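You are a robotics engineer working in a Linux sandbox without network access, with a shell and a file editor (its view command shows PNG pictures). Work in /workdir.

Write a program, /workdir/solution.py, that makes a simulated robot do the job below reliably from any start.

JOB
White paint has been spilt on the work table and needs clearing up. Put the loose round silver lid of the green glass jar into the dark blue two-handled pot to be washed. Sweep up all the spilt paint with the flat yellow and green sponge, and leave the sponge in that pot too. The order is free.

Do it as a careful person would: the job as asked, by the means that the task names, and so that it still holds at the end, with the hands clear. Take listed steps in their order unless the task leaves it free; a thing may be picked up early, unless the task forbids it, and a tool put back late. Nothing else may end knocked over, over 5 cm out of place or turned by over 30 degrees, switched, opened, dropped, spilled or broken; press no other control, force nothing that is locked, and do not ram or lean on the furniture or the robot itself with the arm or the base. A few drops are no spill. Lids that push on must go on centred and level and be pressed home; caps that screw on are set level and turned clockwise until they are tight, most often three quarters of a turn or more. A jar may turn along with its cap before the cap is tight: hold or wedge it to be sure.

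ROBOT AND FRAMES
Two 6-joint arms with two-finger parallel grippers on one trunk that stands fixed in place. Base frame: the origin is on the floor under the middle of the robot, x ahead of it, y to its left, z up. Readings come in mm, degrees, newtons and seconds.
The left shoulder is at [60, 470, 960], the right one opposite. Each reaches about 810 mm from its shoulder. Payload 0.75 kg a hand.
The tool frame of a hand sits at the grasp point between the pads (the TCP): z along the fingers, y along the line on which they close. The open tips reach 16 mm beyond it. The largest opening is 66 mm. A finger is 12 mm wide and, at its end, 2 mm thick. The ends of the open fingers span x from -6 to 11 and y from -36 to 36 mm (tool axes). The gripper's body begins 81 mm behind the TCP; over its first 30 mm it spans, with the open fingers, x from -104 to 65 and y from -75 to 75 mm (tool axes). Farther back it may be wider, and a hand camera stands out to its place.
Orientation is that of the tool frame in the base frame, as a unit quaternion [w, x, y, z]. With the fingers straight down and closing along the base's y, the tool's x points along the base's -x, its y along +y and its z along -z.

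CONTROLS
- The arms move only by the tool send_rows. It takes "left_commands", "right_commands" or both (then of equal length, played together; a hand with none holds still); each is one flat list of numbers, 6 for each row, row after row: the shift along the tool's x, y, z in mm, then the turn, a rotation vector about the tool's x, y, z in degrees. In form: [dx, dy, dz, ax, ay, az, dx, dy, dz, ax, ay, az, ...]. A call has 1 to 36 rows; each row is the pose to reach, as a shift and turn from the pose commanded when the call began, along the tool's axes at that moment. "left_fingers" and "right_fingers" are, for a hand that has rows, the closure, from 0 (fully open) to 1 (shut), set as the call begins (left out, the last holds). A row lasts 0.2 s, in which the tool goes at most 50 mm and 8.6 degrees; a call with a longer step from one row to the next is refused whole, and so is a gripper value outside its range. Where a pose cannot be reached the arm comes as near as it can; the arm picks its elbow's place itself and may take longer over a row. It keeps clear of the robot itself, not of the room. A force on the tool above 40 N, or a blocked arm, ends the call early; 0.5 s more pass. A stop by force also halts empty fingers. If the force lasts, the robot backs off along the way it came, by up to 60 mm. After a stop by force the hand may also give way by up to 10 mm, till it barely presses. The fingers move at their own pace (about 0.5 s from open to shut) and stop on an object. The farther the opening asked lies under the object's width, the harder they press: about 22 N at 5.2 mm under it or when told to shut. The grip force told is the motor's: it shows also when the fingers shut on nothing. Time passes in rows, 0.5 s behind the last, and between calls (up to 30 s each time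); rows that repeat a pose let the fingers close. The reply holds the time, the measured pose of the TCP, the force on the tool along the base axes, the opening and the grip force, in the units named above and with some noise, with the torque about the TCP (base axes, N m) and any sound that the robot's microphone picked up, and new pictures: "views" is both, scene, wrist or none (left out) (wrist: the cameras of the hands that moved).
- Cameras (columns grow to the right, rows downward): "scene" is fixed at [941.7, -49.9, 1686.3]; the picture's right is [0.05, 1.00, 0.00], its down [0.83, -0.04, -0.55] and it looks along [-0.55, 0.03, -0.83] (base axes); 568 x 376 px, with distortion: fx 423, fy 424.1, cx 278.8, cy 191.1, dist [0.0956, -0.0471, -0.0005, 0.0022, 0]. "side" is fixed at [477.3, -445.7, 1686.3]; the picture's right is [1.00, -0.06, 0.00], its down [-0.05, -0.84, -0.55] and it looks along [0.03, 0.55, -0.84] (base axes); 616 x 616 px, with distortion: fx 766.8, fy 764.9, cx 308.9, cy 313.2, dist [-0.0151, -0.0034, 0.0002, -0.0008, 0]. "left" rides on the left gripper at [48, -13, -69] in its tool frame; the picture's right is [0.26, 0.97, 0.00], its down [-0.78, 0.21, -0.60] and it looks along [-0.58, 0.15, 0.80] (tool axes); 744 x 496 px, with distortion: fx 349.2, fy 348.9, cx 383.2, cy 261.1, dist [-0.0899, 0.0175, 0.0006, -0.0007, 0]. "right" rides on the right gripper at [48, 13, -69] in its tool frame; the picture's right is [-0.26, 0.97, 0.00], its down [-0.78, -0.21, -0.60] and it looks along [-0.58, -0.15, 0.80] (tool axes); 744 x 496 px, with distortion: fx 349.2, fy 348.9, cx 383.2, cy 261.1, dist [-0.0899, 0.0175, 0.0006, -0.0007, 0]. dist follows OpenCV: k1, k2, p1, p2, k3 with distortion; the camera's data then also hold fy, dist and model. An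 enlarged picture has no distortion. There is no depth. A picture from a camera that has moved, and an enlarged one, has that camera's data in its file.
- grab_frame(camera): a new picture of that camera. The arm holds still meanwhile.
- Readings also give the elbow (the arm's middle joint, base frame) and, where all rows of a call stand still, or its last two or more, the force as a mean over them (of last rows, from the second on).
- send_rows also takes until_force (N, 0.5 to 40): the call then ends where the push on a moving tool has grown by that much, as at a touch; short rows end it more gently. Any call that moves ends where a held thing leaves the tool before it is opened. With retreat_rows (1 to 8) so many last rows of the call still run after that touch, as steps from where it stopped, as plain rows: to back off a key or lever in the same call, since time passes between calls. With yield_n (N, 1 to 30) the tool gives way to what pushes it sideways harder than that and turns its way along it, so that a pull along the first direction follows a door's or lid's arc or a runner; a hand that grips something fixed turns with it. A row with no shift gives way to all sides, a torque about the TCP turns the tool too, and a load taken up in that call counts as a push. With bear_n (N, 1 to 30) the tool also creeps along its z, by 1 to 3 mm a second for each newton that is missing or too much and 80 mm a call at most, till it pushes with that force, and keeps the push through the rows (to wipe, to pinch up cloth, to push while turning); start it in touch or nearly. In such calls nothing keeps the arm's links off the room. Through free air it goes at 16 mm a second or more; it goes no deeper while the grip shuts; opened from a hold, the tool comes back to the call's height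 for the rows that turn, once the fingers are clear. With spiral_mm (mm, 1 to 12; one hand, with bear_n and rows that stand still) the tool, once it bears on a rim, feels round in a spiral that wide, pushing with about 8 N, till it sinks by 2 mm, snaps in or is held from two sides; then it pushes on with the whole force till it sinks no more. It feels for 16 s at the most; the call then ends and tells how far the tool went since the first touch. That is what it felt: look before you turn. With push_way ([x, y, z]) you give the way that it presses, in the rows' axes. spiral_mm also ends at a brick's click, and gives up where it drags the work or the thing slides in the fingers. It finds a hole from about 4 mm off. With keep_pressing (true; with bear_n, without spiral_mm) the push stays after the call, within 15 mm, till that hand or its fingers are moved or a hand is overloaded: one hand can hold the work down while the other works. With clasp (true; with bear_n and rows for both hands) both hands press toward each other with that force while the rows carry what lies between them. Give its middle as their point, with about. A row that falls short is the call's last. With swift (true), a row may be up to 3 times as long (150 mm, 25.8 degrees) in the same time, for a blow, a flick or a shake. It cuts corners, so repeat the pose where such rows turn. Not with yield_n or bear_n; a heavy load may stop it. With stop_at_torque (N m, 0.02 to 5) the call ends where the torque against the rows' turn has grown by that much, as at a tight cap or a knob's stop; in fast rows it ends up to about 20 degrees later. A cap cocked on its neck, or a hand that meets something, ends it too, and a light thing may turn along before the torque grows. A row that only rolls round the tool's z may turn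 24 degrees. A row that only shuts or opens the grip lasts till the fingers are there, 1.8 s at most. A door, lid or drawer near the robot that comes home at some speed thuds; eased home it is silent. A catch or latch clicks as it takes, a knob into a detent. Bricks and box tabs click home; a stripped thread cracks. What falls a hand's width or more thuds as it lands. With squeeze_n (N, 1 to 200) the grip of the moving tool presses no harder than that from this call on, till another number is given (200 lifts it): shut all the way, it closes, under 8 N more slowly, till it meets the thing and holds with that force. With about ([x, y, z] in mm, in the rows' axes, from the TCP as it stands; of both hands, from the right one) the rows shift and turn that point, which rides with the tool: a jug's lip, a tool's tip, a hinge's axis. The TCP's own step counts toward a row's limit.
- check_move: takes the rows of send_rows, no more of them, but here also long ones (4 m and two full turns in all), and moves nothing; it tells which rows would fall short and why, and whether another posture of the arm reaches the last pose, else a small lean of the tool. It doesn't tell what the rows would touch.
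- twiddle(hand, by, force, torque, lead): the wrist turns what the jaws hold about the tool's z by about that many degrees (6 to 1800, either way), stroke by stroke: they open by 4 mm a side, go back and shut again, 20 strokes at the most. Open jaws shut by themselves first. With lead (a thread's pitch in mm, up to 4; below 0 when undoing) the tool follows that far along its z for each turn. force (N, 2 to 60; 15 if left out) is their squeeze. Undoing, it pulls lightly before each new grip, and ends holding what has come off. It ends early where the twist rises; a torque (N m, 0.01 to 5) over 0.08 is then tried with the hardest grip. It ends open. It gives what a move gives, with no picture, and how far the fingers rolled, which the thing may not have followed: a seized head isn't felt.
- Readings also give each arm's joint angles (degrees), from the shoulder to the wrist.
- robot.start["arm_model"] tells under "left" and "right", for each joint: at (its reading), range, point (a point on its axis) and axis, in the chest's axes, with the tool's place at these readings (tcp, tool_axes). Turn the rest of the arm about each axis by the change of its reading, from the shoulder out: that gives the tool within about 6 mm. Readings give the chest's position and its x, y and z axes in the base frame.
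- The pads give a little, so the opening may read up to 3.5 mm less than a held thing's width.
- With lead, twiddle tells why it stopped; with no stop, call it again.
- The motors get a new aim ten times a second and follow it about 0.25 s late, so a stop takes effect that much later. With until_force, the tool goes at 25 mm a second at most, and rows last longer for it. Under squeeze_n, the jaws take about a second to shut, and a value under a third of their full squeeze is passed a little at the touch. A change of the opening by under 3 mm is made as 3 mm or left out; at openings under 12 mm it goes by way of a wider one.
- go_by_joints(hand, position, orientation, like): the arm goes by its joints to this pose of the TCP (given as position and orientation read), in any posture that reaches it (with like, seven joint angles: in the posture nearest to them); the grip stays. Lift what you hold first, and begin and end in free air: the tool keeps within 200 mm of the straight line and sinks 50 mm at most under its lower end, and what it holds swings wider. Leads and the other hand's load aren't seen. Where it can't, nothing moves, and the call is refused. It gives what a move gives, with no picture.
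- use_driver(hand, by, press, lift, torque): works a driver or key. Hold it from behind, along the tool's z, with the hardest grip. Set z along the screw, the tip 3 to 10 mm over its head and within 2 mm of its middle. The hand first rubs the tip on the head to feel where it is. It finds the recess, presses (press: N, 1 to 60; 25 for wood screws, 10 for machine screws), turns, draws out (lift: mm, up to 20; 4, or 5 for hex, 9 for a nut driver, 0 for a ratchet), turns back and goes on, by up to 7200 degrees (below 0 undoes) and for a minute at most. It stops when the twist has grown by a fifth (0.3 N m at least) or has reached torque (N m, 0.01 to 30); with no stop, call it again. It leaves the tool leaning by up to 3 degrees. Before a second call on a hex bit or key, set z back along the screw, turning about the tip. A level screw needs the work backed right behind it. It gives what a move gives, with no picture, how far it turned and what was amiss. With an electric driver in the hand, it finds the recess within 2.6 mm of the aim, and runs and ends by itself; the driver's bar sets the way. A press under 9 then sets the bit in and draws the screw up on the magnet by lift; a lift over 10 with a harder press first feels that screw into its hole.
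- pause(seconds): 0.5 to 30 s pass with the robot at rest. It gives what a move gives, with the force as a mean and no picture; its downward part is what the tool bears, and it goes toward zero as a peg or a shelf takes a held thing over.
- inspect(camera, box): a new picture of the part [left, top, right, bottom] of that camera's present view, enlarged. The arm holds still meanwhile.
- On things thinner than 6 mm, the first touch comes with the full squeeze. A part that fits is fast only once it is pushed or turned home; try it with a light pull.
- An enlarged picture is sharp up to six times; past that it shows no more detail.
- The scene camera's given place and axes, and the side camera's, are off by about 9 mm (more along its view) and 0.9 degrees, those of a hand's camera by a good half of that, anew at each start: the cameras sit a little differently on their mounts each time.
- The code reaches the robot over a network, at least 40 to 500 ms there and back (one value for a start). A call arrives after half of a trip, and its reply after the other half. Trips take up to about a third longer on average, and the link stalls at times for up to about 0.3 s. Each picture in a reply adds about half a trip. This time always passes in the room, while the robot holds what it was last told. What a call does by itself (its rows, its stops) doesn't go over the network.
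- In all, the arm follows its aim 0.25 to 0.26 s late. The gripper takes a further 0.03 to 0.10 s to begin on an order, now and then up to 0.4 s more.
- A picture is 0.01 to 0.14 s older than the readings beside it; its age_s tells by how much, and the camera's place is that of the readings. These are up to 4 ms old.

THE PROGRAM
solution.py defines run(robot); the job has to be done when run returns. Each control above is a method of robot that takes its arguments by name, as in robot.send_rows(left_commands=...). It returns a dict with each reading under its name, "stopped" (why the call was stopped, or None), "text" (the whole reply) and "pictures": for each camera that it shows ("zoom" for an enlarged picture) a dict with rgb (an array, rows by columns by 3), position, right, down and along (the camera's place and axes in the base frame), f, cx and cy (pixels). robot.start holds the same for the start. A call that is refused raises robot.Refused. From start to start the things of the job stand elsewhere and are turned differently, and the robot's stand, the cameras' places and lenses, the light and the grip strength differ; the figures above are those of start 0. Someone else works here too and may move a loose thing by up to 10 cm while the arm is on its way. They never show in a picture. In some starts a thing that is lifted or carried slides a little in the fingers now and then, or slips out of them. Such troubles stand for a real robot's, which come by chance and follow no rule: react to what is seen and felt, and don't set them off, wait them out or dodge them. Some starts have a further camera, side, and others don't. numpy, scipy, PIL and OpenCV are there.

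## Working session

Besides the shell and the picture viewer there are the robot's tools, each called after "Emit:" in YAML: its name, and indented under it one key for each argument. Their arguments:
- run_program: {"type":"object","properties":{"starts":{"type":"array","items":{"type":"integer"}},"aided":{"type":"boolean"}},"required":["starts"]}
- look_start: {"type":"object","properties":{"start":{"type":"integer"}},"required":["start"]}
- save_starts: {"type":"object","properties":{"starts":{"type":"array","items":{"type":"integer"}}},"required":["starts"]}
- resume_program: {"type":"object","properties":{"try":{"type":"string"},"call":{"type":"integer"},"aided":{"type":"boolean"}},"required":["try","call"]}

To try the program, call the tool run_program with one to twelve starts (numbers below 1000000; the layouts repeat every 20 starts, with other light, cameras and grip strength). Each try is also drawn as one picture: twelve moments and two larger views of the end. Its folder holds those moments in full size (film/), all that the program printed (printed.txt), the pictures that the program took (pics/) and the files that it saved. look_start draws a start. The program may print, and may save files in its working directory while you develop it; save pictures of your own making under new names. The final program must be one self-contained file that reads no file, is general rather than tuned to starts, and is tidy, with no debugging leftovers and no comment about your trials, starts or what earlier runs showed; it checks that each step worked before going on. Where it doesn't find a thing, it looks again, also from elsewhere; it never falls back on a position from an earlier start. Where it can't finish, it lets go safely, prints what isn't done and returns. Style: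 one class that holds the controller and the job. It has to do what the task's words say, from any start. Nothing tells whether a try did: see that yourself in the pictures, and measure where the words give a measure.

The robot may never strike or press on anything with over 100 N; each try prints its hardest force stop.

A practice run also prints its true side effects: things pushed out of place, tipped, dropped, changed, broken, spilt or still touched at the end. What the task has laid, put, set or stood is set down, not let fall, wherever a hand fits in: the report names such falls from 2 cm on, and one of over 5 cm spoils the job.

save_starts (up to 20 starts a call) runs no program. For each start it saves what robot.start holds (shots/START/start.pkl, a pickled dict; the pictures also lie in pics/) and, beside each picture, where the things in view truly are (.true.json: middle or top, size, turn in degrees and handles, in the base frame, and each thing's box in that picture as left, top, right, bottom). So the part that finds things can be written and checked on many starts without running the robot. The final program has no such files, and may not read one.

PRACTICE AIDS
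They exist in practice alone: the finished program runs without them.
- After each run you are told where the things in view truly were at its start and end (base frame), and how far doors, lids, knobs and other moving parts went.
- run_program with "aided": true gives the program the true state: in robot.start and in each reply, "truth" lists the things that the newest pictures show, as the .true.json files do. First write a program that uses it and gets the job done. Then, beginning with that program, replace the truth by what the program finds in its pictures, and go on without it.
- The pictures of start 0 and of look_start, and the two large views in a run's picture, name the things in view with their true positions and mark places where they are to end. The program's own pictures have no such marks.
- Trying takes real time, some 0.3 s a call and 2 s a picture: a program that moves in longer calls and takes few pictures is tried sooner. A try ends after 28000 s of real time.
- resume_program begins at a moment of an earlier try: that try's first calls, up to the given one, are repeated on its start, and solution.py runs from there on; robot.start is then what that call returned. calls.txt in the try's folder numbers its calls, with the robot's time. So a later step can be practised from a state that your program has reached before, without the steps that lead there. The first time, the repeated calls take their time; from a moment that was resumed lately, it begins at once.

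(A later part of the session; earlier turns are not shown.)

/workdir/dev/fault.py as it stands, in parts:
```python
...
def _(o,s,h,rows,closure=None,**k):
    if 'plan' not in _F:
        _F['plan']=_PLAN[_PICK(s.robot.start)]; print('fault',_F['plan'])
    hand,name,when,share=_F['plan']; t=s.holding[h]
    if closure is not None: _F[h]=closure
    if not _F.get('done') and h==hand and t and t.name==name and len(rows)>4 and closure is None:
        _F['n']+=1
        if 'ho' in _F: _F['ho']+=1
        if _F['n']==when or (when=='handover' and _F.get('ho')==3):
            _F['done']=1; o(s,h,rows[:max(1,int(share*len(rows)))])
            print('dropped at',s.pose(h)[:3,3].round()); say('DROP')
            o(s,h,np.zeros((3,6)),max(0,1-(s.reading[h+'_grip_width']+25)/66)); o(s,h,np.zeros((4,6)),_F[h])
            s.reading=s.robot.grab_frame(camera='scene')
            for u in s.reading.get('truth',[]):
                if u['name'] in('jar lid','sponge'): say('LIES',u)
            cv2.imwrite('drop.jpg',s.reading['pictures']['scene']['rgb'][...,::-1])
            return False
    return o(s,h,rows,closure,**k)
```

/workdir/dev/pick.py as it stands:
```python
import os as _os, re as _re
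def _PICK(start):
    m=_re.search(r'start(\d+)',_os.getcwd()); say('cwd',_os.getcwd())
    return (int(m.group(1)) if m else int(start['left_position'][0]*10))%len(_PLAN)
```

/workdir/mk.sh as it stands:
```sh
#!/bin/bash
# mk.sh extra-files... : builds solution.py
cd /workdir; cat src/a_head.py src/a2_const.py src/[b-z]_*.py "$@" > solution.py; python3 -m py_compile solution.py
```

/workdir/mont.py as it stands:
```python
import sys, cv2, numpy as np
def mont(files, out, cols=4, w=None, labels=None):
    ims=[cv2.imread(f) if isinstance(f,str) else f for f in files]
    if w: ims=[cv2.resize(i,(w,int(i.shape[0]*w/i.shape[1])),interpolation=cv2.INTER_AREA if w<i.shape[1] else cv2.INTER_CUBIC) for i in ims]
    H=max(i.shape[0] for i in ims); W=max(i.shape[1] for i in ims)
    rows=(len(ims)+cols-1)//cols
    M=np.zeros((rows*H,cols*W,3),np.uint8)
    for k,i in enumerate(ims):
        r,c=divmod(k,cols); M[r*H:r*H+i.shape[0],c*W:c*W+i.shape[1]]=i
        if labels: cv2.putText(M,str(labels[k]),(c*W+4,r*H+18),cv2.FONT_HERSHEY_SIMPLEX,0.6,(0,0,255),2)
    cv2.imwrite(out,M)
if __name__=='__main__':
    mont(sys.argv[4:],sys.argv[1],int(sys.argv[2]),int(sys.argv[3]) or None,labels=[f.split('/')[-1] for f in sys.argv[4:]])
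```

```bash
cd /workdir && python3 - <<'E'
s=open('dev/fault.py').read()
s=s.replace("s.reading=s.robot.grab_frame(camera='scene')","g=s.robot.grab_frame(camera='scene')").replace("s.reading.get('truth',[])","g.get('truth',[])").replace("s.reading['pictures']['scene']","g['pictures']['scene']").replace("_F.get('ho')==3","_F.get('ho')==2")
open('dev/fault.py','w').write(s)
E
./mk.sh dev/dbg.py dev/fault.py dev/pick.py; grep -h LIES runs/024*/dbg.txt | cut -c1-200; grep -n -B6 -A22 TROUBLE runs/024_start68/dbg.txt | cut -c1-130; python3 mont.py view/a.png 3 560 runs/024_start{64,65,66,67,70,71}/drop.jpg
```

```text
LIES {'name': 'jar lid', 'centre': [634.0, 104.0, 871.0], 'size': [58.0, 57.0, 15.0], 'yaw': 81.0, 'tilt': 0, 'foot_top_z': [864.0, 879.0]}
LIES {'name': 'sponge', 'centre': [606.0, -182.0, 876.0], 'corners': [[561.0, -152.0, 877.0], [562.0, -212.0, 889.0], [651.0, -211.0, 889.0], [650.0, -151.0, 863.0]], 'top_z': 892.0}
LIES {'name': 'jar lid', 'centre': [591.0, 279.0, 867.0], 'size': [58.0, 57.0, 15.0], 'yaw': 88.0, 'tilt': 0, 'foot_top_z': [860.0, 875.0]}
LIES {'name': 'sponge', 'centre': [586.0, -32.0, 876.0], 'corners': [[535.0, -15.0, 863.0], [550.0, -73.0, 863.0], [637.0, -49.0, 889.0], [622.0, 9.0, 863.0]], 'top_z': 892.0}
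LIES {'name': 'jar lid', 'centre': [646.0, 183.0, 867.0], 'size': [58.0, 57.0, 15.0], 'yaw': -151.0, 'tilt': 0, 'foot_top_z': [860.0, 875.0]}
LIES {'name': 'sponge', 'centre': [600.0, -90.0, 876.0], 'corners': [[555.0, -60.0, 889.0], [555.0, -120.0, 863.0], [645.0, -120.0, 863.0], [645.0, -60.0, 863.0]], 'top_z': 892.0}
LIES {'name': 'jar lid', 'centre': [559.0, 116.0, 871.0], 'size': [58.0, 57.0, 15.0], 'yaw': 80.0, 'tilt': 0, 'foot_top_z': [864.0, 879.0]}
LIES {'name': 'sponge', 'centre': [600.0, -90.0, 876.0], 'corners': [[555.0, -60.0, 889.0], [555.0, -120.0, 863.0], [645.0, -120.0, 863.0], [645.0, -60.0, 863.0]], 'top_z': 892.0}
LIES {'name': 'jar lid', 'centre': [622.0, 57.0, 871.0], 'size': [58.0, 57.0, 15.0], 'yaw': 86.0, 'tilt': 0, 'foot_top_z': [864.0, 879.0]}
LIES {'name': 'sponge', 'centre': [640.0, -80.0, 877.0], 'corners': [[591.0, -56.0, 867.0], [601.0, -117.0, 868.0], [688.0, -104.0, 864.0], [680.0, -44.0, 889.0]], 'top_z': 894.0}
LIES {'name': 'jar lid', 'centre': [624.0, 64.0, 871.0], 'size': [58.0, 57.0, 15.0], 'yaw': 87.0, 'tilt': 0, 'foot_top_z': [864.0, 879.0]}
LIES {'name': 'sponge', 'centre': [614.0, -123.0, 877.0], 'corners': [[566.0, -148.0, 868.0], [655.0, -159.0, 864.0], [662.0, -99.0, 889.0], [573.0, -87.0, 867.0]], 'top_z': 894.0}
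LIES {'name': 'jar lid', 'centre': [668.0, 114.0, 871.0], 'size': [58.0, 57.0, 15.0], 'yaw': 70.0, 'tilt': 0, 'foot_top_z': [864.0, 879.0]}
LIES {'name': 'sponge', 'centre': [615.0, -166.0, 876.0], 'corners': [[571.0, -142.0, 864.0], [570.0, -187.0, 864.0], [659.0, -197.0, 889.0], [660.0, -137.0, 889.0]], 'top_z': 893.0}
LIES {'name': 'jar lid', 'centre': [636.0, 104.0, 871.0], 'size': [58.0, 57.0, 15.0], 'yaw': 85.0, 'tilt': 0, 'foot_top_z': [864.0, 879.0]}
LIES {'name': 'sponge', 'centre': [636.0, -24.0, 895.0], 'corners': [[586.0, -7.0, 914.0], [597.0, -59.0, 876.0], [685.0, -40.0, 876.0], [674.0, 11.0, 914.0]], 'top_z': 930.0}
LIES {'name': 'jar lid', 'centre': [659.0, 99.0, 871.0], 'size': [58.0, 57.0, 15.0], 'yaw': 66.0, 'tilt': 0, 'foot_top_z': [864.0, 879.0]}
LIES {'name': 'sponge', 'centre': [571.0, 93.0, 896.0], 'corners': [[529.0, 118.0, 878.0], [591.0, 49.0, 877.0], [614.0, 69.0, 916.0], [551.0, 138.0, 915.0]], 'top_z': 929.0}
9-   16 l to [560. 257. 992. -25.  16.  -0.] e [1.1 0.9 0.5] 0.2 Fz 7.8 w 66.0 0.0
10-      fit v03 [587.3 233.2 875.    0.    0.    0. ] d [-4.7  1.2  0. ] bias [-5.4  3.8 -1.8] q 1.00
11-way left (15, -10, 90) [590.   82.5]
12-   21 l send 34 w 34.0 0.2
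13-   25 l to [490.  71. 996. -91.  10.  15.] e [ 0.6  0.6 -0.6] 0.5 Fz -7.9 w 34.0 0.0
14-      fit v04 [645.3 129.5 960.    0.    0.    2. ] d [10.5 57.   0. ] bias [-5.6  3.8  0.3] q 0.29
15:TROUBLE the pot is not where it was
16-   29 l send 59 w 59.1 0.1
17-   31 l send 66 w 66.0 0.0
18-   33 r send 66 w 66.0 0.0
19-   34 r send 66 w 66.0 0.0
20-   39 l to [ 501.  119. 1070.  -40.   24.   -0.] e [-0.6  0.2 -1. ] 0.2 Fz 8.8 w 66.0 0.0
21-      match [700. 110.] 0 0.82
22-      fit v05 [702.9 111.2 960.    0.    0.    0. ] d [2.9 1.2 0. ] bias [-4.9  3.5 -2.4] q 0.95
23-   44 l to [ 517.  184. 1117.  -33.   28.   -0.] e [ 1.1  2.3 -1.6] 0.4 Fz 6.5 w 66.0 0.1
24-      match [704. 110.] 0 0.88
25-      fit v06 [700.5 109.6 960.    0.    0.    0. ] d [-3.5 -0.4  0. ] bias [-2.4  2.9 -1.2] q 0.93
26-      match [756. 144.] 0 0.00
27-   49 l to [ 555.  294. 1065.  -21.   14.    0.] e [ 1.2  1.2 -3.2] 0.3 Fz -11.7 w 66.0 0.1
28-      match [620. 328.] 0 0.71
29-   53 l to [ 559.  256. 1014.  -25.   10.   -0.] e [ 1.3  0.2 -0.7] 0.3 Fz -9.4 w 66.0 0.0
30-      fit v08 [587.1 231.  875.    0.    0.    0. ] d [1.1 3.  0. ] bias [-7.5  3.5 -2.6] q 1.00
31-way left (30, -5, 90) [678.  109.6]
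32-   58 l send 34 w 34.0 0.0
33-   62 l to [544.  99. 991. -89.   4.  30.] e [-1.5  0.1  0.2] 0.3 Fz -4.9 w 34.0 0.1
34-      fit v09 [706.  116.8 960.    0.    0.    4. ] d [5.5 7.2 0. ] bias [ 2.   2.2 -3.6] q 0.96
35-   67 l to [566.  97. 953. -89.   4.  30.] e [ 0.8 -1.9 -0.4] 0.3 Fz 0.8 w 34.0 0.1
36-   69 l send 0 w 9.6 33.5
37-   72 l to [546.  96. 954. -89.   5.  30.] e [2.2 0.8 3.2] 0.8 Fz 0.4 w 9.6 33.0
```

View /workdir/view/a.png

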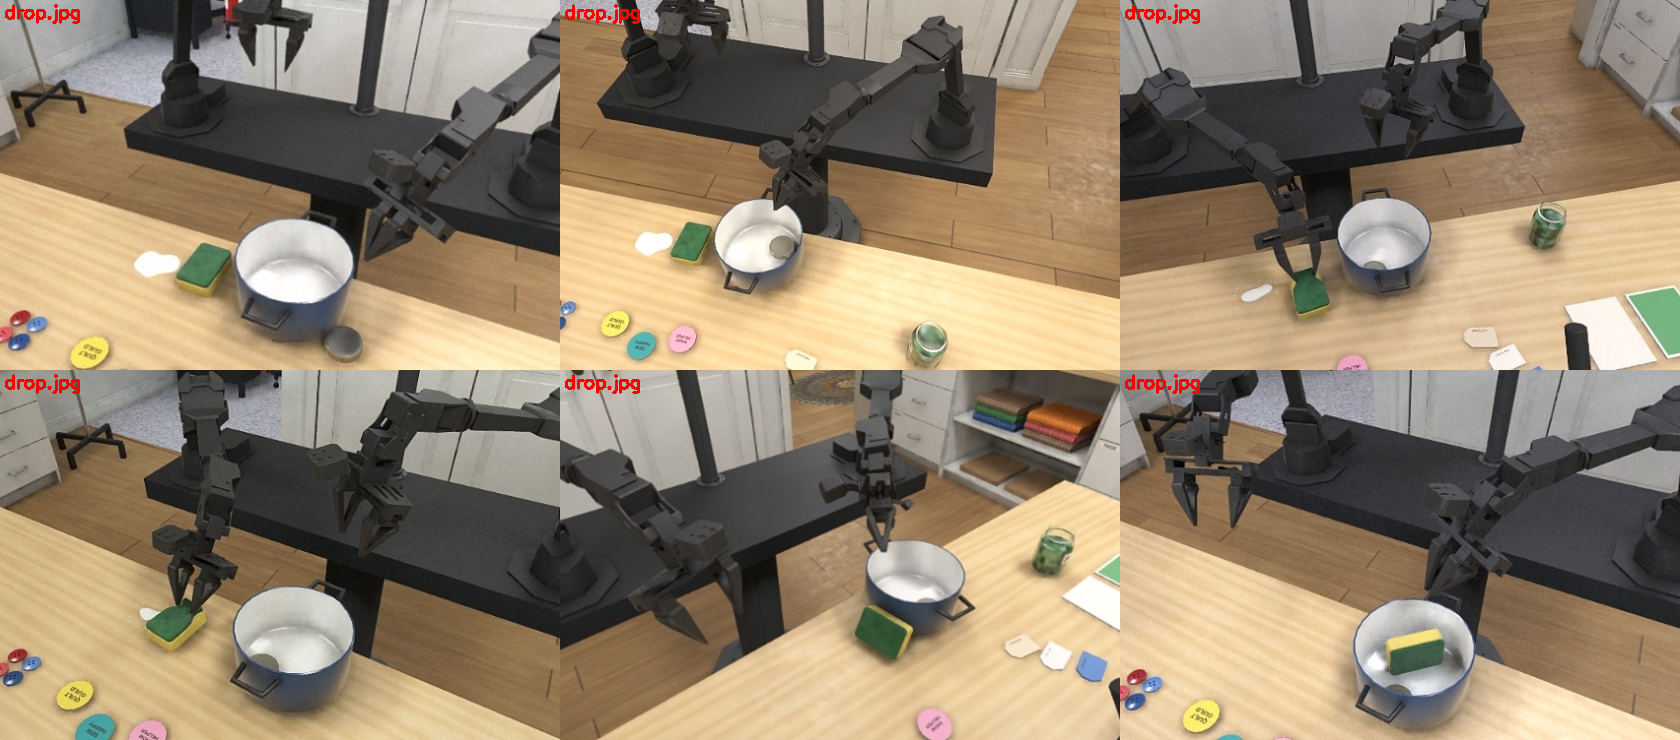

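Emit:
run_program:
  starts: [63,64,65,66,67,68,69,40]
  aided: true

```text
start 63: the program ran to its end; ended at 645 s after 237 calls; force stops 1, the hardest at 40 N; side effects: none; picture: runs/025_start63/film.png
truly, at the start (base frame, mm): jar lid middle [590.0, 280.0, 867.0], turned 90.0 degrees; enamel dye pot middle [655.0, 120.0, 910.0], turned -180.0 degrees; sponge middle [586.0, -32.0, 876.0]
truly, at the end (base frame, mm): jar lid middle [599.0, 370.0, 867.0], turned 86.0 degrees; enamel dye pot middle [727.0, 159.0, 910.0], turned 179.0 degrees; sponge middle [627.0, 446.0, 876.0]; pigment jar middle [691.0, 316.0, 914.0], turned 164.0 degrees; plywood hang tag middle [800.0, 279.0, 862.0], turned -101.0 degrees; coat button middle [800.0, -270.0, 862.0], turned 56.0 degrees; coat button middle [800.0, -235.0, 862.0], turned 142.0 degrees; coat button middle [835.0, -270.0, 862.0], turned 165.0 degrees; coat button middle [835.0, -235.0, 862.0], turned -48.0 degrees; leather fob middle [800.0, -450.0, 863.0], turned 90.0 degrees; plywood hang tag middle [850.0, 309.0, 862.0], turned -79.0 degrees; badge blank middle [810.0, -120.0, 863.0], turned -90.0 degrees; leather fob middle [845.0, -430.0, 863.0], turned 87.0 degrees; plywood hang tag middle [900.0, 339.0, 862.0], turned -75.0 degrees; leather fob middle [890.0, -410.0, 863.0], turned 101.0 degrees; embossing folder middle [840.0, 520.0, 862.0], turned 90.0 degrees
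truly, parts that move: badge press lever turns from 0 (shut) to 40 (open) degrees: -0 at the start, -0 to -0 on the way, -0 at the end
fault ('left', 'lid', 1, 0.9)
Trouble: the pot is not where it was.
dropped at [588. 280. 910.]
Trouble: the lid slipped out of the left hand.
Trouble: the fingers missed the handle.
Trouble: the fingers missed the handle.
Trouble: the right arm does not get there.
Trouble: the fingers missed the handle.
Trouble: the fingers missed the handle.
Trouble: the fingers missed the handle.
Trouble: the pot is not where it was.
Not done: the lid is not in the pot; the sponge is not in the pot.

start 64: the program ran to its end; ended at 367 s after 155 calls; force stops 0; side effects: none; picture: runs/025_start64/film.png
truly, at the start (base frame, mm): jar lid middle [590.0, 230.0, 867.0], turned 90.0 degrees; enamel dye pot middle [636.0, 70.0, 910.0], turned 2.0 degrees; sponge middle [600.0, -90.0, 876.0]
truly, at the end (base frame, mm): jar lid middle [667.0, 34.0, 871.0], turned 10.0 degrees; enamel dye pot middle [631.0, 69.0, 910.0], turned -6.0 degrees; sponge middle [634.0, 68.0, 907.0]; pigment jar middle [740.0, 355.0, 914.0], turned 76.0 degrees; coat button middle [800.0, -285.0, 862.0], turned 142.0 degrees; coat button middle [800.0, -320.0, 862.0], turned 56.0 degrees; plywood hang tag middle [800.0, 229.0, 862.0], turned -101.0 degrees; coat button middle [835.0, -285.0, 862.0], turned -48.0 degrees; coat button middle [835.0, -320.0, 862.0], turned 165.0 degrees; badge blank middle [810.0, -170.0, 863.0], turned -90.0 degrees; plywood hang tag middle [850.0, 259.0, 862.0], turned -79.0 degrees; leather fob middle [800.0, -500.0, 863.0], turned 90.0 degrees; embossing folder middle [840.0, 470.0, 862.0], turned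 90.0 degrees; leather fob middle [845.0, -480.0, 863.0], turned 87.0 degrees; plywood hang tag middle [900.0, 289.0, 862.0], turned -75.0 degrees; badge blank middle [840.0, -95.0, 863.0], turned -90.0 degrees
fault ('left', 'lid', 2, 0.5)
dropped at [582. 196. 985.]
Trouble: the lid slipped out of the left hand.
The job is done.

start 65: the program ran to its end; ended at 466 s after 186 calls; force stops 0; side effects: jar/cap was dropped, not set down; jar lid was let fall 15 cm into its place; picture: runs/025_start65/film.png
truly, at the start (base frame, mm): jar lid middle [590.0, 230.0, 867.0], turned 90.0 degrees; enamel dye pot middle [655.0, 70.0, 910.0], turned -180.0 degrees; sponge middle [600.0, -90.0, 876.0]
truly, at the end (base frame, mm): jar lid middle [624.0, 107.0, 871.0], turned 77.0 degrees; enamel dye pot middle [648.0, 68.0, 910.0], turned 177.0 degrees; sponge middle [628.0, 27.0, 880.0]; pigment jar middle [722.0, 470.0, 914.0], turned -10.0 degrees; coat button middle [800.0, -285.0, 862.0], turned 142.0 degrees; coat button middle [800.0, -320.0, 862.0], turned 56.0 degrees; plywood hang tag middle [800.0, 229.0, 862.0], turned -101.0 degrees; coat button middle [835.0, -285.0, 862.0], turned -48.0 degrees; coat button middle [835.0, -320.0, 862.0], turned 165.0 degrees; badge blank middle [810.0, -170.0, 863.0], turned -90.0 degrees; plywood hang tag middle [850.0, 259.0, 862.0], turned -79.0 degrees; leather fob middle [800.0, -500.0, 863.0], turned 90.0 degrees; embossing folder middle [840.0, 470.0, 862.0], turned 90.0 degrees; leather fob middle [845.0, -480.0, 863.0], turned 87.0 degrees; plywood hang tag middle [900.0, 289.0, 862.0], turned -75.0 degrees; badge blank middle [840.0, -95.0, 863.0], turned -90.0 degrees
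truly, parts that move: hole punch lever turns from 0 (shut) to 43 (open) degrees: -0 at the start, -0 to -0 on the way, -0 at the end
fault ('left', 'lid', 2, 0.75)
dropped at [ 553.  120. 1039.]
Trouble: the lid slipped out of the left hand.
Trouble: the lid is not to be seen.
Trouble: the lid is not to be seen.
Trouble: the lid is not to be seen.
Not done: the lid is not in the pot.

start 66: the program ran to its end; ended at 427 s after 171 calls; force stops 0; side effects: none; picture: runs/025_start66/film.png
truly, at the start (base frame, mm): jar lid middle [590.0, 230.0, 867.0], turned 90.0 degrees; enamel dye pot middle [655.0, 70.0, 910.0], turned -180.0 degrees; sponge middle [638.0, -85.0, 876.0]
truly, at the end (base frame, mm): jar lid middle [703.0, 45.0, 871.0], turned 92.0 degrees; enamel dye pot middle [659.0, 72.0, 910.0], turned 177.0 degrees; sponge middle [657.0, 76.0, 905.0]; pigment jar middle [604.0, 450.0, 914.0], turned -80.0 degrees; coat button middle [800.0, -285.0, 862.0], turned 142.0 degrees; coat button middle [800.0, -320.0, 862.0], turned 56.0 degrees; plywood hang tag middle [800.0, 229.0, 862.0], turned -101.0 degrees; coat button middle [835.0, -285.0, 862.0], turned -48.0 degrees; coat button middle [835.0, -320.0, 862.0], turned 165.0 degrees; badge blank middle [810.0, -170.0, 863.0], turned -90.0 degrees; plywood hang tag middle [850.0, 259.0, 862.0], turned -79.0 degrees; leather fob middle [800.0, -500.0, 863.0], turned 90.0 degrees; embossing folder middle [840.0, 470.0, 862.0], turned 90.0 degrees; plywood hang tag middle [900.0, 289.0, 862.0], turned -75.0 degrees; leather fob middle [845.0, -480.0, 863.0], turned 87.0 degrees; badge blank middle [840.0, -95.0, 863.0], turned -90.0 degrees
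truly, parts that move: hole punch ram slides from 0 (shut) to 42 (open) mm: -0 at the start, -0 to -0 on the way, -0 at the end; hole punch lever turns from 0 (shut) to 43 (open) degrees: -0 at the start, -0 to -0 on the way, -0 at the end; badge press ram slides from 0 (shut) to 42 (open) mm: -0 at the start, -0 to -0 on the way, -0 at the end
fault ('right', 'sponge', 1, 0.9)
dropped at [613. -89. 920.]
Trouble: the sponge slipped out of the right hand.
The job is done.

start 67: the program ran to its end; ended at 461 s after 174 calls; force stops 0; side effects: none; picture: runs/025_start67/film.png
truly, at the start (base frame, mm): jar lid middle [590.0, 230.0, 867.0], turned 90.0 degrees; enamel dye pot middle [682.0, 67.0, 910.0], turned -178.0 degrees; sponge middle [600.0, -90.0, 876.0]
truly, at the end (base frame, mm): jar lid middle [720.0, 30.0, 871.0], turned 86.0 degrees; enamel dye pot middle [680.0, 65.0, 910.0], turned 178.0 degrees; sponge middle [675.0, 70.0, 904.0]; pigment jar middle [693.0, 395.0, 914.0], turned 125.0 degrees; coat button middle [800.0, -285.0, 862.0], turned 142.0 degrees; coat button middle [800.0, -320.0, 862.0], turned 56.0 degrees; plywood hang tag middle [800.0, 229.0, 862.0], turned -101.0 degrees; coat button middle [835.0, -285.0, 862.0], turned -48.0 degrees; coat button middle [835.0, -320.0, 862.0], turned 165.0 degrees; badge blank middle [810.0, -170.0, 863.0], turned -90.0 degrees; plywood hang tag middle [850.0, 259.0, 862.0], turned -79.0 degrees; leather fob middle [800.0, -500.0, 863.0], turned 90.0 degrees; embossing folder middle [840.0, 470.0, 862.0], turned 90.0 degrees; plywood hang tag middle [900.0, 289.0, 862.0], turned -75.0 degrees; leather fob middle [845.0, -480.0, 863.0], turned 87.0 degrees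; badge blank middle [840.0, -95.0, 863.0], turned -90.0 degrees
truly, parts that move: snap press ram slides from 0 (shut) to 42 (open) mm: -0 at the start, -0 to -0 on the way, -0 at the end
fault ('right', 'sponge', 2, 0.6)
dropped at [ 587. -115.  913.]
Trouble: the sponge slipped out of the right hand.
The job is done.

start 68: the program ran to its end; ended at 489 s after 177 calls; force stops 0; side effects: none; picture: runs/025_start68/film.png
truly, at the start (base frame, mm): jar lid middle [590.0, 230.0, 867.0], turned 90.0 degrees; enamel dye pot middle [639.0, 71.0, 910.0], turned -174.0 degrees; sponge middle [600.0, -90.0, 876.0]
truly, at the end (base frame, mm): jar lid middle [590.0, 230.0, 867.0], turned 90.0 degrees; enamel dye pot middle [634.0, 70.0, 910.0], turned 180.0 degrees; sponge middle [629.0, 68.0, 896.0]; pigment jar middle [624.0, 331.0, 914.0], turned 86.0 degrees; coat button middle [800.0, -285.0, 862.0], turned 142.0 degrees; coat button middle [800.0, -320.0, 862.0], turned 56.0 degrees; plywood hang tag middle [800.0, 229.0, 862.0], turned -101.0 degrees; coat button middle [835.0, -285.0, 862.0], turned -48.0 degrees; coat button middle [835.0, -320.0, 862.0], turned 165.0 degrees; badge blank middle [810.0, -170.0, 863.0], turned -90.0 degrees; plywood hang tag middle [850.0, 259.0, 862.0], turned -79.0 degrees; leather fob middle [800.0, -500.0, 863.0], turned 90.0 degrees; embossing folder middle [840.0, 470.0, 862.0], turned 90.0 degrees; leather fob middle [845.0, -480.0, 863.0], turned 87.0 degrees; plywood hang tag middle [900.0, 289.0, 862.0], turned -75.0 degrees; badge blank middle [840.0, -95.0, 863.0], turned -90.0 degrees
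fault ('right', 'sponge', 4, 0.6)
Trouble: the lid is not where it was.
Trouble: the lid is not where it was.
Trouble: the lid is not where it was.
Trouble: the lid is not where it was.
dropped at [ 579. -159.  888.]
Not done: the lid is not in the pot.

start 69: the program ran to its end; ended at 404 s after 163 calls; force stops 0; side effects: none; picture: runs/025_start69/film.png
truly, at the start (base frame, mm): jar lid middle [590.0, 230.0, 867.0], turned 90.0 degrees; enamel dye pot middle [655.0, 70.0, 910.0], turned -180.0 degrees; sponge middle [642.0, -82.0, 876.0]
truly, at the end (base frame, mm): jar lid middle [698.0, 73.0, 871.0], turned 68.0 degrees; enamel dye pot middle [649.0, 74.0, 910.0], turned 178.0 degrees; sponge middle [644.0, 52.0, 896.0]; pigment jar middle [717.0, 352.0, 914.0], turned -158.0 degrees; coat button middle [800.0, -285.0, 862.0], turned 142.0 degrees; coat button middle [800.0, -320.0, 862.0], turned 56.0 degrees; plywood hang tag middle [800.0, 229.0, 862.0], turned -101.0 degrees; coat button middle [835.0, -285.0, 862.0], turned -48.0 degrees; coat button middle [835.0, -320.0, 862.0], turned 165.0 degrees; badge blank middle [810.0, -170.0, 863.0], turned -90.0 degrees; plywood hang tag middle [850.0, 259.0, 862.0], turned -79.0 degrees; leather fob middle [800.0, -500.0, 863.0], turned 90.0 degrees; embossing folder middle [840.0, 470.0, 862.0], turned 90.0 degrees; plywood hang tag middle [900.0, 289.0, 862.0], turned -75.0 degrees; leather fob middle [845.0, -480.0, 863.0], turned 87.0 degrees; badge blank middle [840.0, -95.0, 863.0], turned -90.0 degrees
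truly, parts that move: hole punch ram slides from 0 (shut) to 42 (open) mm: -0 at the start, -0 to -0 on the way, -0 at the end; hole punch lever turns from 0 (shut) to 43 (open) degrees: -0 at the start, -0 to -0 on the way, -0 at the end; badge press ram slides from 0 (shut) to 42 (open) mm: -0 at the start, -0 to -0 on the way, -0 at the end
fault ('right', 'sponge', 'handover', 0.9)
dropped at [ 591.  -80. 1019.]
Trouble: the sponge slipped out of the right hand.
The job is done.

start 40: the program ran to its end; ended at 479 s after 168 calls; force stops 0; side effects: none; picture: runs/025_start40/film.png
truly, at the start (base frame, mm): jar lid middle [590.0, 180.0, 867.0], turned 90.0 degrees; enamel dye pot middle [611.0, 17.0, 910.0], turned 174.0 degrees; sponge middle [600.0, -140.0, 876.0]
truly, at the end (base frame, mm): jar lid middle [694.0, 11.0, 871.0], turned 88.0 degrees; enamel dye pot middle [653.0, 40.0, 910.0], turned 177.0 degrees; sponge middle [648.0, 45.0, 905.0]; pigment jar middle [714.0, 214.0, 914.0], turned 19.0 degrees; coat button middle [800.0, -335.0, 862.0], turned 142.0 degrees; coat button middle [800.0, -370.0, 862.0], turned 56.0 degrees; badge blank middle [810.0, -220.0, 863.0], turned -90.0 degrees; plywood hang tag middle [800.0, 179.0, 862.0], turned -101.0 degrees; coat button middle [835.0, -335.0, 862.0], turned -48.0 degrees; coat button middle [835.0, -370.0, 862.0], turned 165.0 degrees; plywood hang tag middle [850.0, 209.0, 862.0], turned -79.0 degrees; embossing folder middle [840.0, 420.0, 862.0], turned 90.0 degrees; badge blank middle [840.0, -145.0, 863.0], turned -90.0 degrees; badge blank middle [810.0, -70.0, 863.0], turned -90.0 degrees; plywood hang tag middle [900.0, 239.0, 862.0], turned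 -75.0 degrees; leather fob middle [800.0, -550.0, 863.0], turned 90.0 degrees
fault ('right', 'sponge', 2, 0.6)
Trouble: the pot is not where it was.
dropped at [ 582. -167.  912.]
Trouble: the sponge slipped out of the right hand.
The job is done.
```

```bash
cd /workdir; grep -v "match\| send 66\| send 34\|send None" runs/025_start63/dbg.txt | sed -n 7,100p | cut -c1-135
```

```text
way left (10, -10, 90) [606.  124.9]
   27 l to [512. 129. 997. -92.  10.  10.] e [-0.7 -0.2 -2.3] 0.8 Fz 6.0 w 34.0 0.1
      fit v04 [717.3 166.8 960.    0.    0.    0. ] d [64.5 41.9  0. ] bias [-4.6 -0.7  0.3] q 1.00
TROUBLE the pot is not where it was
   31 l send 59 w 59.0 0.0
   41 l to [ 522.  161. 1071.  -35.   22.    0.] e [ 1.9 -0.6 -2.2] 0.8 Fz -9.3 w 66.0 0.2
      fit v05 [722.7 164.7 960.    0.    0.    0. ] d [2.7 4.7 0. ] bias [-2.7  0.4  0.2] q 0.91
   46 l to [ 540.  223. 1120.  -28.   26.   -0.] e [ 0.4  1.6 -1.8] 0.2 Fz -0.6 w 66.0 0.0
      fit v06 [723.2 165.6 960.    0.    0.    0. ] d [-4.8  1.6  0. ] bias [-0.5  0.7  1.3] q 0.92
   50 l to [ 559.  289. 1063.  -21.   14.    0.] e [-1.5 -0.5 -3.5] 0.6 Fz -2.1 w 66.0 0.0
   54 l to [575. 299. 994. -20.   8.   0.] e [1.7 1.9 2.4] 0.6 Fz -3.5 w 66.0 0.0
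      fit v08 [588.  280.9 875.    0.    0.    0. ] d [-2.  -1.1  0. ] bias [-5.1  0.1  1. ] q 1.00
   59 l to [ 559.  289. 1063.  -21.   14.    0.] e [-1.2 -0.3 -0.6] 0.3 Fz -5.6 w 66.0 0.2
   63 l to [573. 297. 994. -20.   8.   0.] e [ 1.5 -1.  -5.2] 0.6 Fz -4.8 w 66.0 0.1
      fit v10 [587.9 280.2 875.    0.    0.    0. ] d [-0.1  0.2  0. ] bias [-5.5 -0.1  0.9] q 1.00
   68 l to [565. 289. 926. -20.  35.  -0.] e [-1.4  2.1 -0.7] 0.4 Fz -2.8 w 66.0 0.0
      fit v11 [586.1 278.6 875.    0.    0.    0. ] d [2.1 0.6 0. ] bias [-2.9  0.6  1.3] q 1.00
   72 l to [584. 282. 879. -20.  35.  -0.] e [ 0.5  0.5 -1.4] 0.1 Fz 3.4 w 66.0 0.0
   74 l send 0 w 56.6 23.1
DROP
   80 l send 0 w 0.0 17.8
LIES {'name': 'jar lid', 'centre': [597.0, 278.0, 867.0], 'size': [58.0, 57.0, 15.0], 'yaw': 90.0, 'tilt': 0, 'foot_top_z': [860.0, 875
LIES {'name': 'sponge', 'centre': [586.0, -32.0, 876.0], 'corners': [[535.0, -15.0, 863.0], [550.0, -73.0, 863.0], [637.0, -49.0, 889.0
   80 l to [588. 281. 909. -20.  38.   0.] e [ 0.1 -1.5  2.3] 0.5 Fz -4.7 w 0.0 17.8
TROUBLE the lid slipped out of the left hand
   82 l send 25 w 25.0 0.0
   86 l to [561. 290. 998. -20.  44.  -0.] e [-0.3 -0.6  1.1] 0.4 Fz -5.0 w 25.0 0.1
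   94 l to [ 581.  201. 1068.  -28.   26.   -0.] e [-0.7 -1.1 -3.5] 0.2 Fz -9.6 w 65.8 0.0
      fit v12 [725.2 162.8 960.    0.    0.    0. ] d [5.2 2.8 0. ] bias [-2.3  0.7  0.2] q 0.93
   99 l to [ 559.  289. 1063.  -21.   14.    0.] e [-0.3  0.5 -0.2] 0.4 Fz 4.8 w 65.8 0.1
  103 l to [581. 298. 993. -19.  10.  -0.] e [-1.2  0.6  1.3] 0.4 Fz 6.5 w 65.8 0.1
      fit v14 [595.2 278.4 875.    0.    0.    0. ] d [-2.8 -1.6  0. ] bias [-5.1  0.   0.5] q 1.00
way left (20, -10, 90) [694.  162.8]
  112 l to [576. 167. 995. -93.   9.  20.] e [ 1.6  0.5 -1.3] 0.7 Fz -3.3 w 33.8 0.0
      fit v15 [723.6 162.  960.    0.    0.    0. ] d [-1.6 -0.8  0. ] bias [-1.2  0.2  0.5] q 1.00
  116 l to [591. 159. 953. -93.   9.  20.] e [-0.1 -1.7  2.7] 0.6 Fz -1.2 w 33.8 0.0
  118 l send 0 w 9.7 22.7
  121 l to [561. 157. 956. -94.  10.  21.] e [2.3 0.9 5.1] 1.0 Fz 0.0 w 9.6 23.1
  123 l send 35 w 34.6 0.1
  125 l to [ 546.  165. 1009.  -94.   10.   22.] e [-0.8  0.  -2.8] 0.3 Fz -1.7 w 34.6 0.0
  132 l to [ 557.  198. 1070.  -30.   24.    0.] e [-1.5 -0.2  1.4] 0.5 Fz -8.5 w 65.6 0.1
      fit v16 [692.8 159.3 960.    0.    0.    0. ] d [-1.2  3.3  0. ] bias [-1.2  0.8  0.8] q 0.99
  137 l to [ 559.  289. 1063.  -21.   14.    0.] e [ 0.6 -1.  -4.3] 0.5 Fz 4.7 w 65.6 0.0
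  141 l to [583. 297. 994. -20.   8.   0.] e [ 0.4  0.8 -5. ] 0.7 Fz -6.0 w 65.6 0.1
      fit v18 [594.6 277.4 875.    0.    0.    0. ] d [-1.4 -2.6  0. ] bias [-4.3 -0.6  1. ] q 1.00
  146 l to [571. 286. 926. -20.  35.  -0.] e [1.3 1.8 2.7] 0.2 Fz -1.5 w 65.6 0.1
      fit v19 [593.3 276.4 875.    0.    0.    0. ] d [1.3 2.4 0. ] bias [-3.2  0.8  1.3] q 0.92
  150 l to [590. 279. 879. -20.  35.  -0.] e [ 0.9 -2.3  4.2] 0.6 Fz 4.3 w 65.6 0.0
  152 l to [590. 279. 879. -20.  35.  -0.] e [-0.3 -0.  -0.3] 0.3 Fz 3.6 w 65.6 0.0
  154 l send 0 w 56.6 22.4
  156 l to [593. 278. 908. -19.  38.  -0.] e [-0.8  0.3 -1.9] 0.3 Fz -6.8 w 56.6 23.1
  159 l to [ 575.  300. 1053.  -20.   35.    0.] e [-0.6 -0.3 -2.1] 0.3 Fz -8.9 w 56.6 22.5
  165 r to [ 532.   69. 1019.   50.   58.    0.] e [-0.4 -0.  -4.8] 0.7 Fz -2.8 w 66.0 0.1
      fit v20 [684.2 160.7 960.    0.    0.    0. ] d [10.2  8.7  0. ] bias [1.3 3.9 1.9] q 0.94
way right (60, 40, 90) [630.  164.3]
  176 r to [523. 123. 966. -50. -19.  66.] e [1.4 0.6 5.7] 0.4 Fz 3.7 w 34.0 0.1
      fit v21 [686.3 163.6 960.    0.    0.    4. ] d [2.1 2.9 0. ] bias [1.  2.3 1.8] q 0.96
  180 r to [551. 154. 949. -50. -19.  66.] e [-16.1 -21.    1.7] 0.5 Fz 3.0 w 34.0 0.0
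  182 r send 0 w 0.0 18.6
TROUBLE the fingers missed the handle
  183 r send 25 w 25.0 0.0
  186 r to [507. 102. 998. -49. -19.  70.] e [-1.6 -1.1 -4.2] 0.6 Fz -9.4 w 25.0 0.0
  190 l to [ 575.  300. 1053.  -20.   35.    0.] e [ 0.1  0.1 -1.1] 0.4 Fz -6.6 w 56.6 22.9
  197 r to [ 523.   62. 1022.   50.   58.    0.] e [-2.4  3.3 -9.6] 1.0 Fz -7.6 w 65.8 0.0
      fit v22 [684.  159.9 960.    0.    0.    0. ] d [8.  5.9 0. ] bias [0.7 3.9 1.8] q 0.97
  201 l to [ 575.  300. 1053.  -20.   35.    0.] e [ 0.6 -0.6 -0.5] 0.4 Fz 1.5 w 56.6 22.6
  204 r to [ 522.   61. 1022.   50.   58.   -0.] e [-0.1  0.2 -6.4] 0.6 Fz 0.1 w 65.8 0.0
      fit v23 [685.  160.3 960.    0.    0.    0. ] d [ 1.  -1.7  0. ] bias [1.2 3.7 1.8] q 0.93
way right (60, 40, 90) [630.  164.9]
  214 r to [524. 122. 966. -50. -19.  66.] e [ 0.8 -0.9 -0.6] 0.9 Fz 0.9 w 33.8 0.0
      fit v24 [686.7 165.3 960.    0.    0.    4. ] d [1.7 5.  0. ] bias [1.  2.5 1.8] q 0.98
  218 r to [551. 153. 949. -50. -19.  66.] e [-15.8 -24.3   4.4] 0.8 Fz 3.6 w 33.8 0.1
  220 r send 0 w 0.0 18.1
TROUBLE the fingers missed the handle
  222 r send 25 w 25.0 0.1
  225 r to [508.  98. 998. -49. -19.  70.] e [ 1.1 -0.8  0.6] 0.5 Fz -9.5 w 25.0 0.1
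  229 l to [ 575.  300. 1053.  -20.   35.    0.] e [ 0.6 -0.4  1. ] 0.4 Fz 7.2 w 56.6 22.7
  236 r to [ 523.   62. 1022.   50.   58.   -0.] e [ -5.4   4.1 -16.8] 1.9 Fz -8.1 w 65.8 0.1
      fit v25 [641.3 150.4 960.    0.    0.    0. ] d [-34.7  -5.6   0. ] bias [-10.    2.1  -0.1] q 0.72
  241 l to [598. 379. 911. -20.  38.   1.] e [ 0.7 -0.4  1.4] 0.5 Fz 6.5 w 56.6 22.5
  243 l to [595. 380. 881. -20.  35.   0.] e [-0.1  1.4 -2. ] 0.4 Fz 3.5 w 56.6 23.1
  252 l to [571. 390. 998. -22.  43.   3.] e [-2.3  0.6 -5.9] 0.7 Fz -10.2 w 66.0 0.0
  258 r to [ 544. -250. 1065.   26.   18.    0.] e [-1.7 -1.5 -0.7] 0.7 Fz -9.6 w 65.8 0.0
  262 r to [ 544. -250. 1065.   26.   18.    0.] e [ 1.5 -2.  -0.3] 0.2 Fz -6.3 w 65.8 0.1
  268 r to [ 538. -108.  992.   39.   24.   -0.] e [-0.4  0.9  0.3] 0.5 Fz -3.4 w 65.8 0.0
      fit v28 [588.2 -27.  876.    0.    0.   16.4] d [12.2 17.   0. ] bias [0.5 4.8 0.2] q 0.99
way (0, 38, 0) 0.0 [np.float64(72.32770772102765), np.float64(81.27767204747951)]
  273 r to [551. -47. 939.   6.  37.  18.] e [ 1.4  0.7 -1.8] 0.5 Fz 1.3 w 65.8 0.1
      fit v29 [587.5 -27.3 876.    0.    0.   16.7] d [-0.8 -0.3  0. ] bias [0.9 3.6 0.4] q 0.98
  277 r to [561. -45. 907.   6.  37.  18.] e [-0.6  0.9  2.1] 0.3 Fz 6.0 w 65.8 0.0
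      fit v30 [586.9 -26.8 876.    0.    0.   16.9] d [-1.3  0.2  0. ] bias [1.3 3.6 0.7] q 0.98
  280 r to [558. -37. 907.   6.  37.  18.] e [ 2.  -1.9  0.8] 0.5 Fz -0.8 w 65.8 0.0
      fit v31 [588.2 -26.8 876.    0.    0.   16.8] d [-0.   0.2  0. ] bias [1.2 3.6 0.8] q 0.98
  284 r to [557. -34. 899.  17.  38.  -0.] e [-0.4  0.1  0.1] 0.3 Fz 0.2 w 65.9 0.0
```

View /workdir/runs/025_start63/film.png

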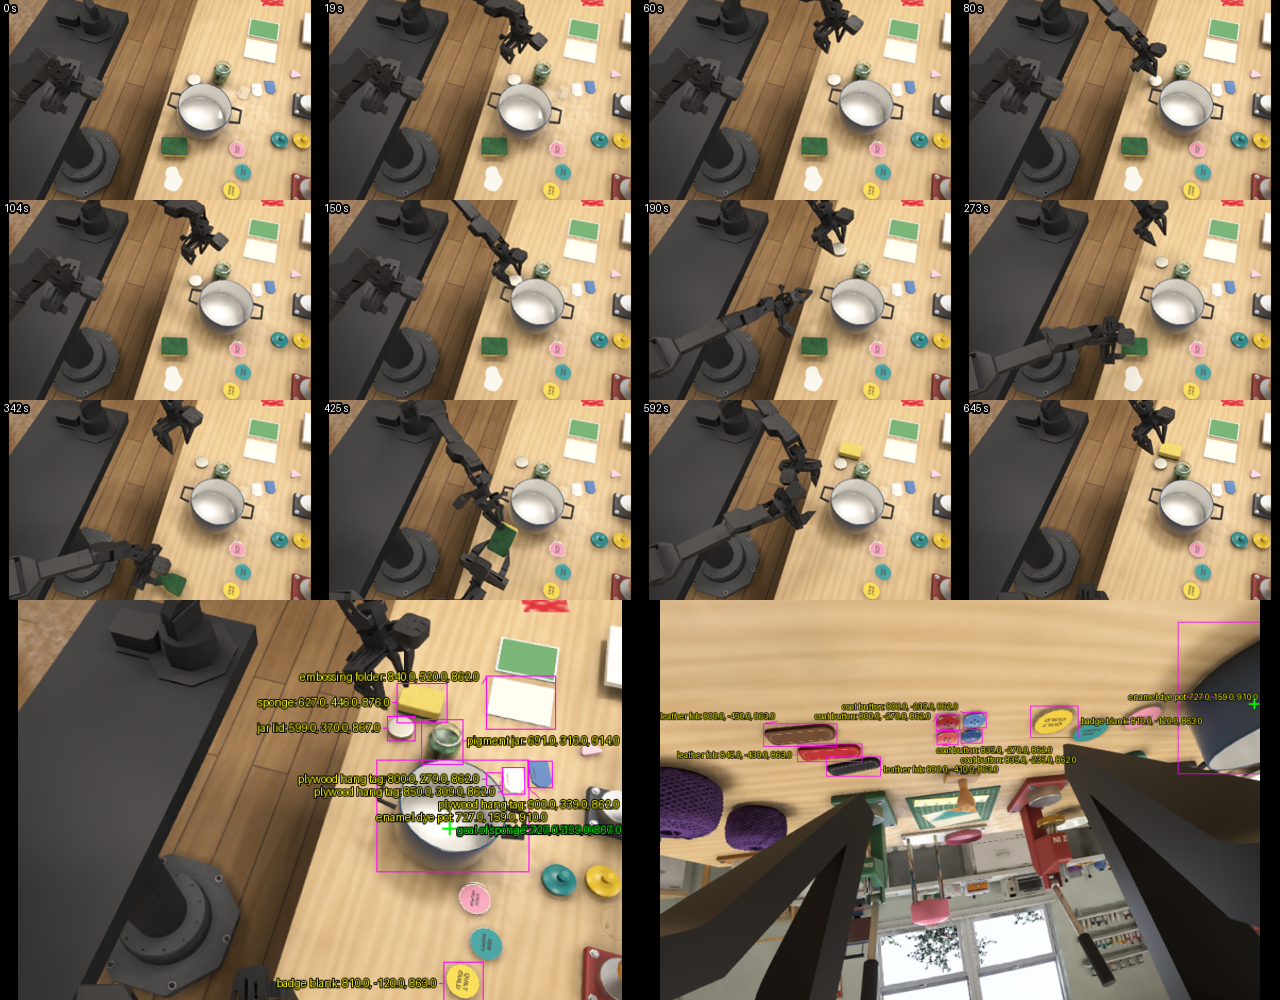

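```bash
cd /workdir && grep -v " send 66\| send 34\|send None" runs/025_start68/dbg.txt | sed -n 20,40p | cut -c1-135; python3 mont.py view/a.png 3 620 runs/025_start68/v{07,08,12}.jpg runs/025_start65/v{09,10,11}.jpg; grep -A12 DROP runs/025_start65/dbg.txt | cut -c1-120; grep -A16 "TROUBLE the lid slipped" runs/025_start65/dbg.txt | grep "match\|fit"
```

```text
      match [594.  74.] 0 0.77
      fit v05 [587.7  76.6 960.    0.    0.    0. ] d [-6.3  2.6  0. ] bias [-3.   3.4 -1.9] q 0.95
   53 l to [ 555.  294. 1065.  -21.   14.    0.] e [ 0.   1.4 -1.5] 0.7 Fz -0.5 w 66.0 0.1
      match [624. 330.] 0 0.68
   57 l to [558. 257. 992. -25.  16.   0.] e [ 0.3 -0.8 -1.1] 0.1 Fz 4.5 w 66.0 0.0
      fit v07 [587.2 233.4 875.    0.    0.    0. ] d [-2.8  1.4  0. ] bias [-5.3  4.  -1.8] q 1.00
   63 l to [556. 236. 921.  -4.  45.  -0.] e [ 0.8  0.3 -0.4] 0.4 Fz 6.5 w 66.0 0.1
TROUBLE the lid is not where it was
   70 l to [523. 238. 998.  -3.  50.  -2.] e [-0.9  0.7 -0.8] 0.2 Fz -9.4 w 66.0 0.0
   80 l to [ 465.  116. 1076.  -43.   18.   -0.] e [ 0.4 -0.7 -4.1] 0.6 Fz -13.5 w 66.0 0.1
      match [582.  82.] 0 0.90
      fit v09 [587.9  77.  960.    0.    0.    0. ] d [ 5.9 -5.   0. ] bias [-2.7  3.4 -2.1] q 0.94
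      match [658.  82.] 0 0.00
   86 l to [ 555.  294. 1065.  -21.   14.    0.] e [0.4 0.8 0.7] 0.6 Fz -7.2 w 66.0 0.0
      match [626. 330.] 0 0.69
   90 l to [558. 257. 992. -25.  16.   0.] e [ 0.8  0.4 -0.3] 0.4 Fz 6.9 w 66.0 0.0
      fit v11 [587.2 233.4 875.    0.    0.    0. ] d [-2.8  1.4  0. ] bias [-5.1  3.8 -1.7] q 1.00
   95 l to [ 555.  294. 1065.  -21.   14.    0.] e [ 0.  -0.4 -1.2] 0.6 Fz -11.7 w 66.0 0.1
      match [622. 330.] 0 0.69
  100 l to [ 559.  259. 1014.  -24.   10.    0.] e [1.1 0.5 0.8] 0.5 Fz -6.0 w 66.0 0.0
      fit v13 [586.4 232.7 875.    0.    0.    0. ] d [0.4 0.7 0. ] bias [-6.   4.1 -1.9] q 1.00
DROP
   79 l send 66 w 65.9 0.0 heard: thud
   80 l send 0 w 0.0 25.8
LIES {'name': 'jar lid', 'centre': [560.0, 115.0, 871.0], 'size': [58.0, 57.0, 15.0], 'yaw': 80.0, 'tilt': 0, 'foot_top_
LIES {'name': 'sponge', 'centre': [600.0, -90.0, 876.0], 'corners': [[555.0, -60.0, 889.0], [555.0, -120.0, 863.0], [645
   80 l to [ 548.  102. 1050.  -37.   40.   -0.] e [  4.6  17.8 -11.4] 1.9 Fz -4.0 w 0.0 25.8
TROUBLE the lid slipped out of the left hand
   83 l send 25 w 24.8 0.1
   85 l send 66 w 65.9 0.0
   87 r send 66 w 65.9 0.1
   88 r send 66 w 65.9 0.0
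   92 l to [ 457.  120. 1076.  -43.   16.   -0.] e [ 2.7 -0.4 -5.1] 0.2 Fz -10.4 w 65.9 0.0
      match [576.  78.] 0 0.91
      match [576.  78.] 0 0.91
      fit v10 [580.2  77.4 960.    0.    0.    0. ] d [ 4.2 -0.6  0. ] bias [-0.7  1.2 -1.3] q 0.95
      match [564. 108.] 0 0.51
```

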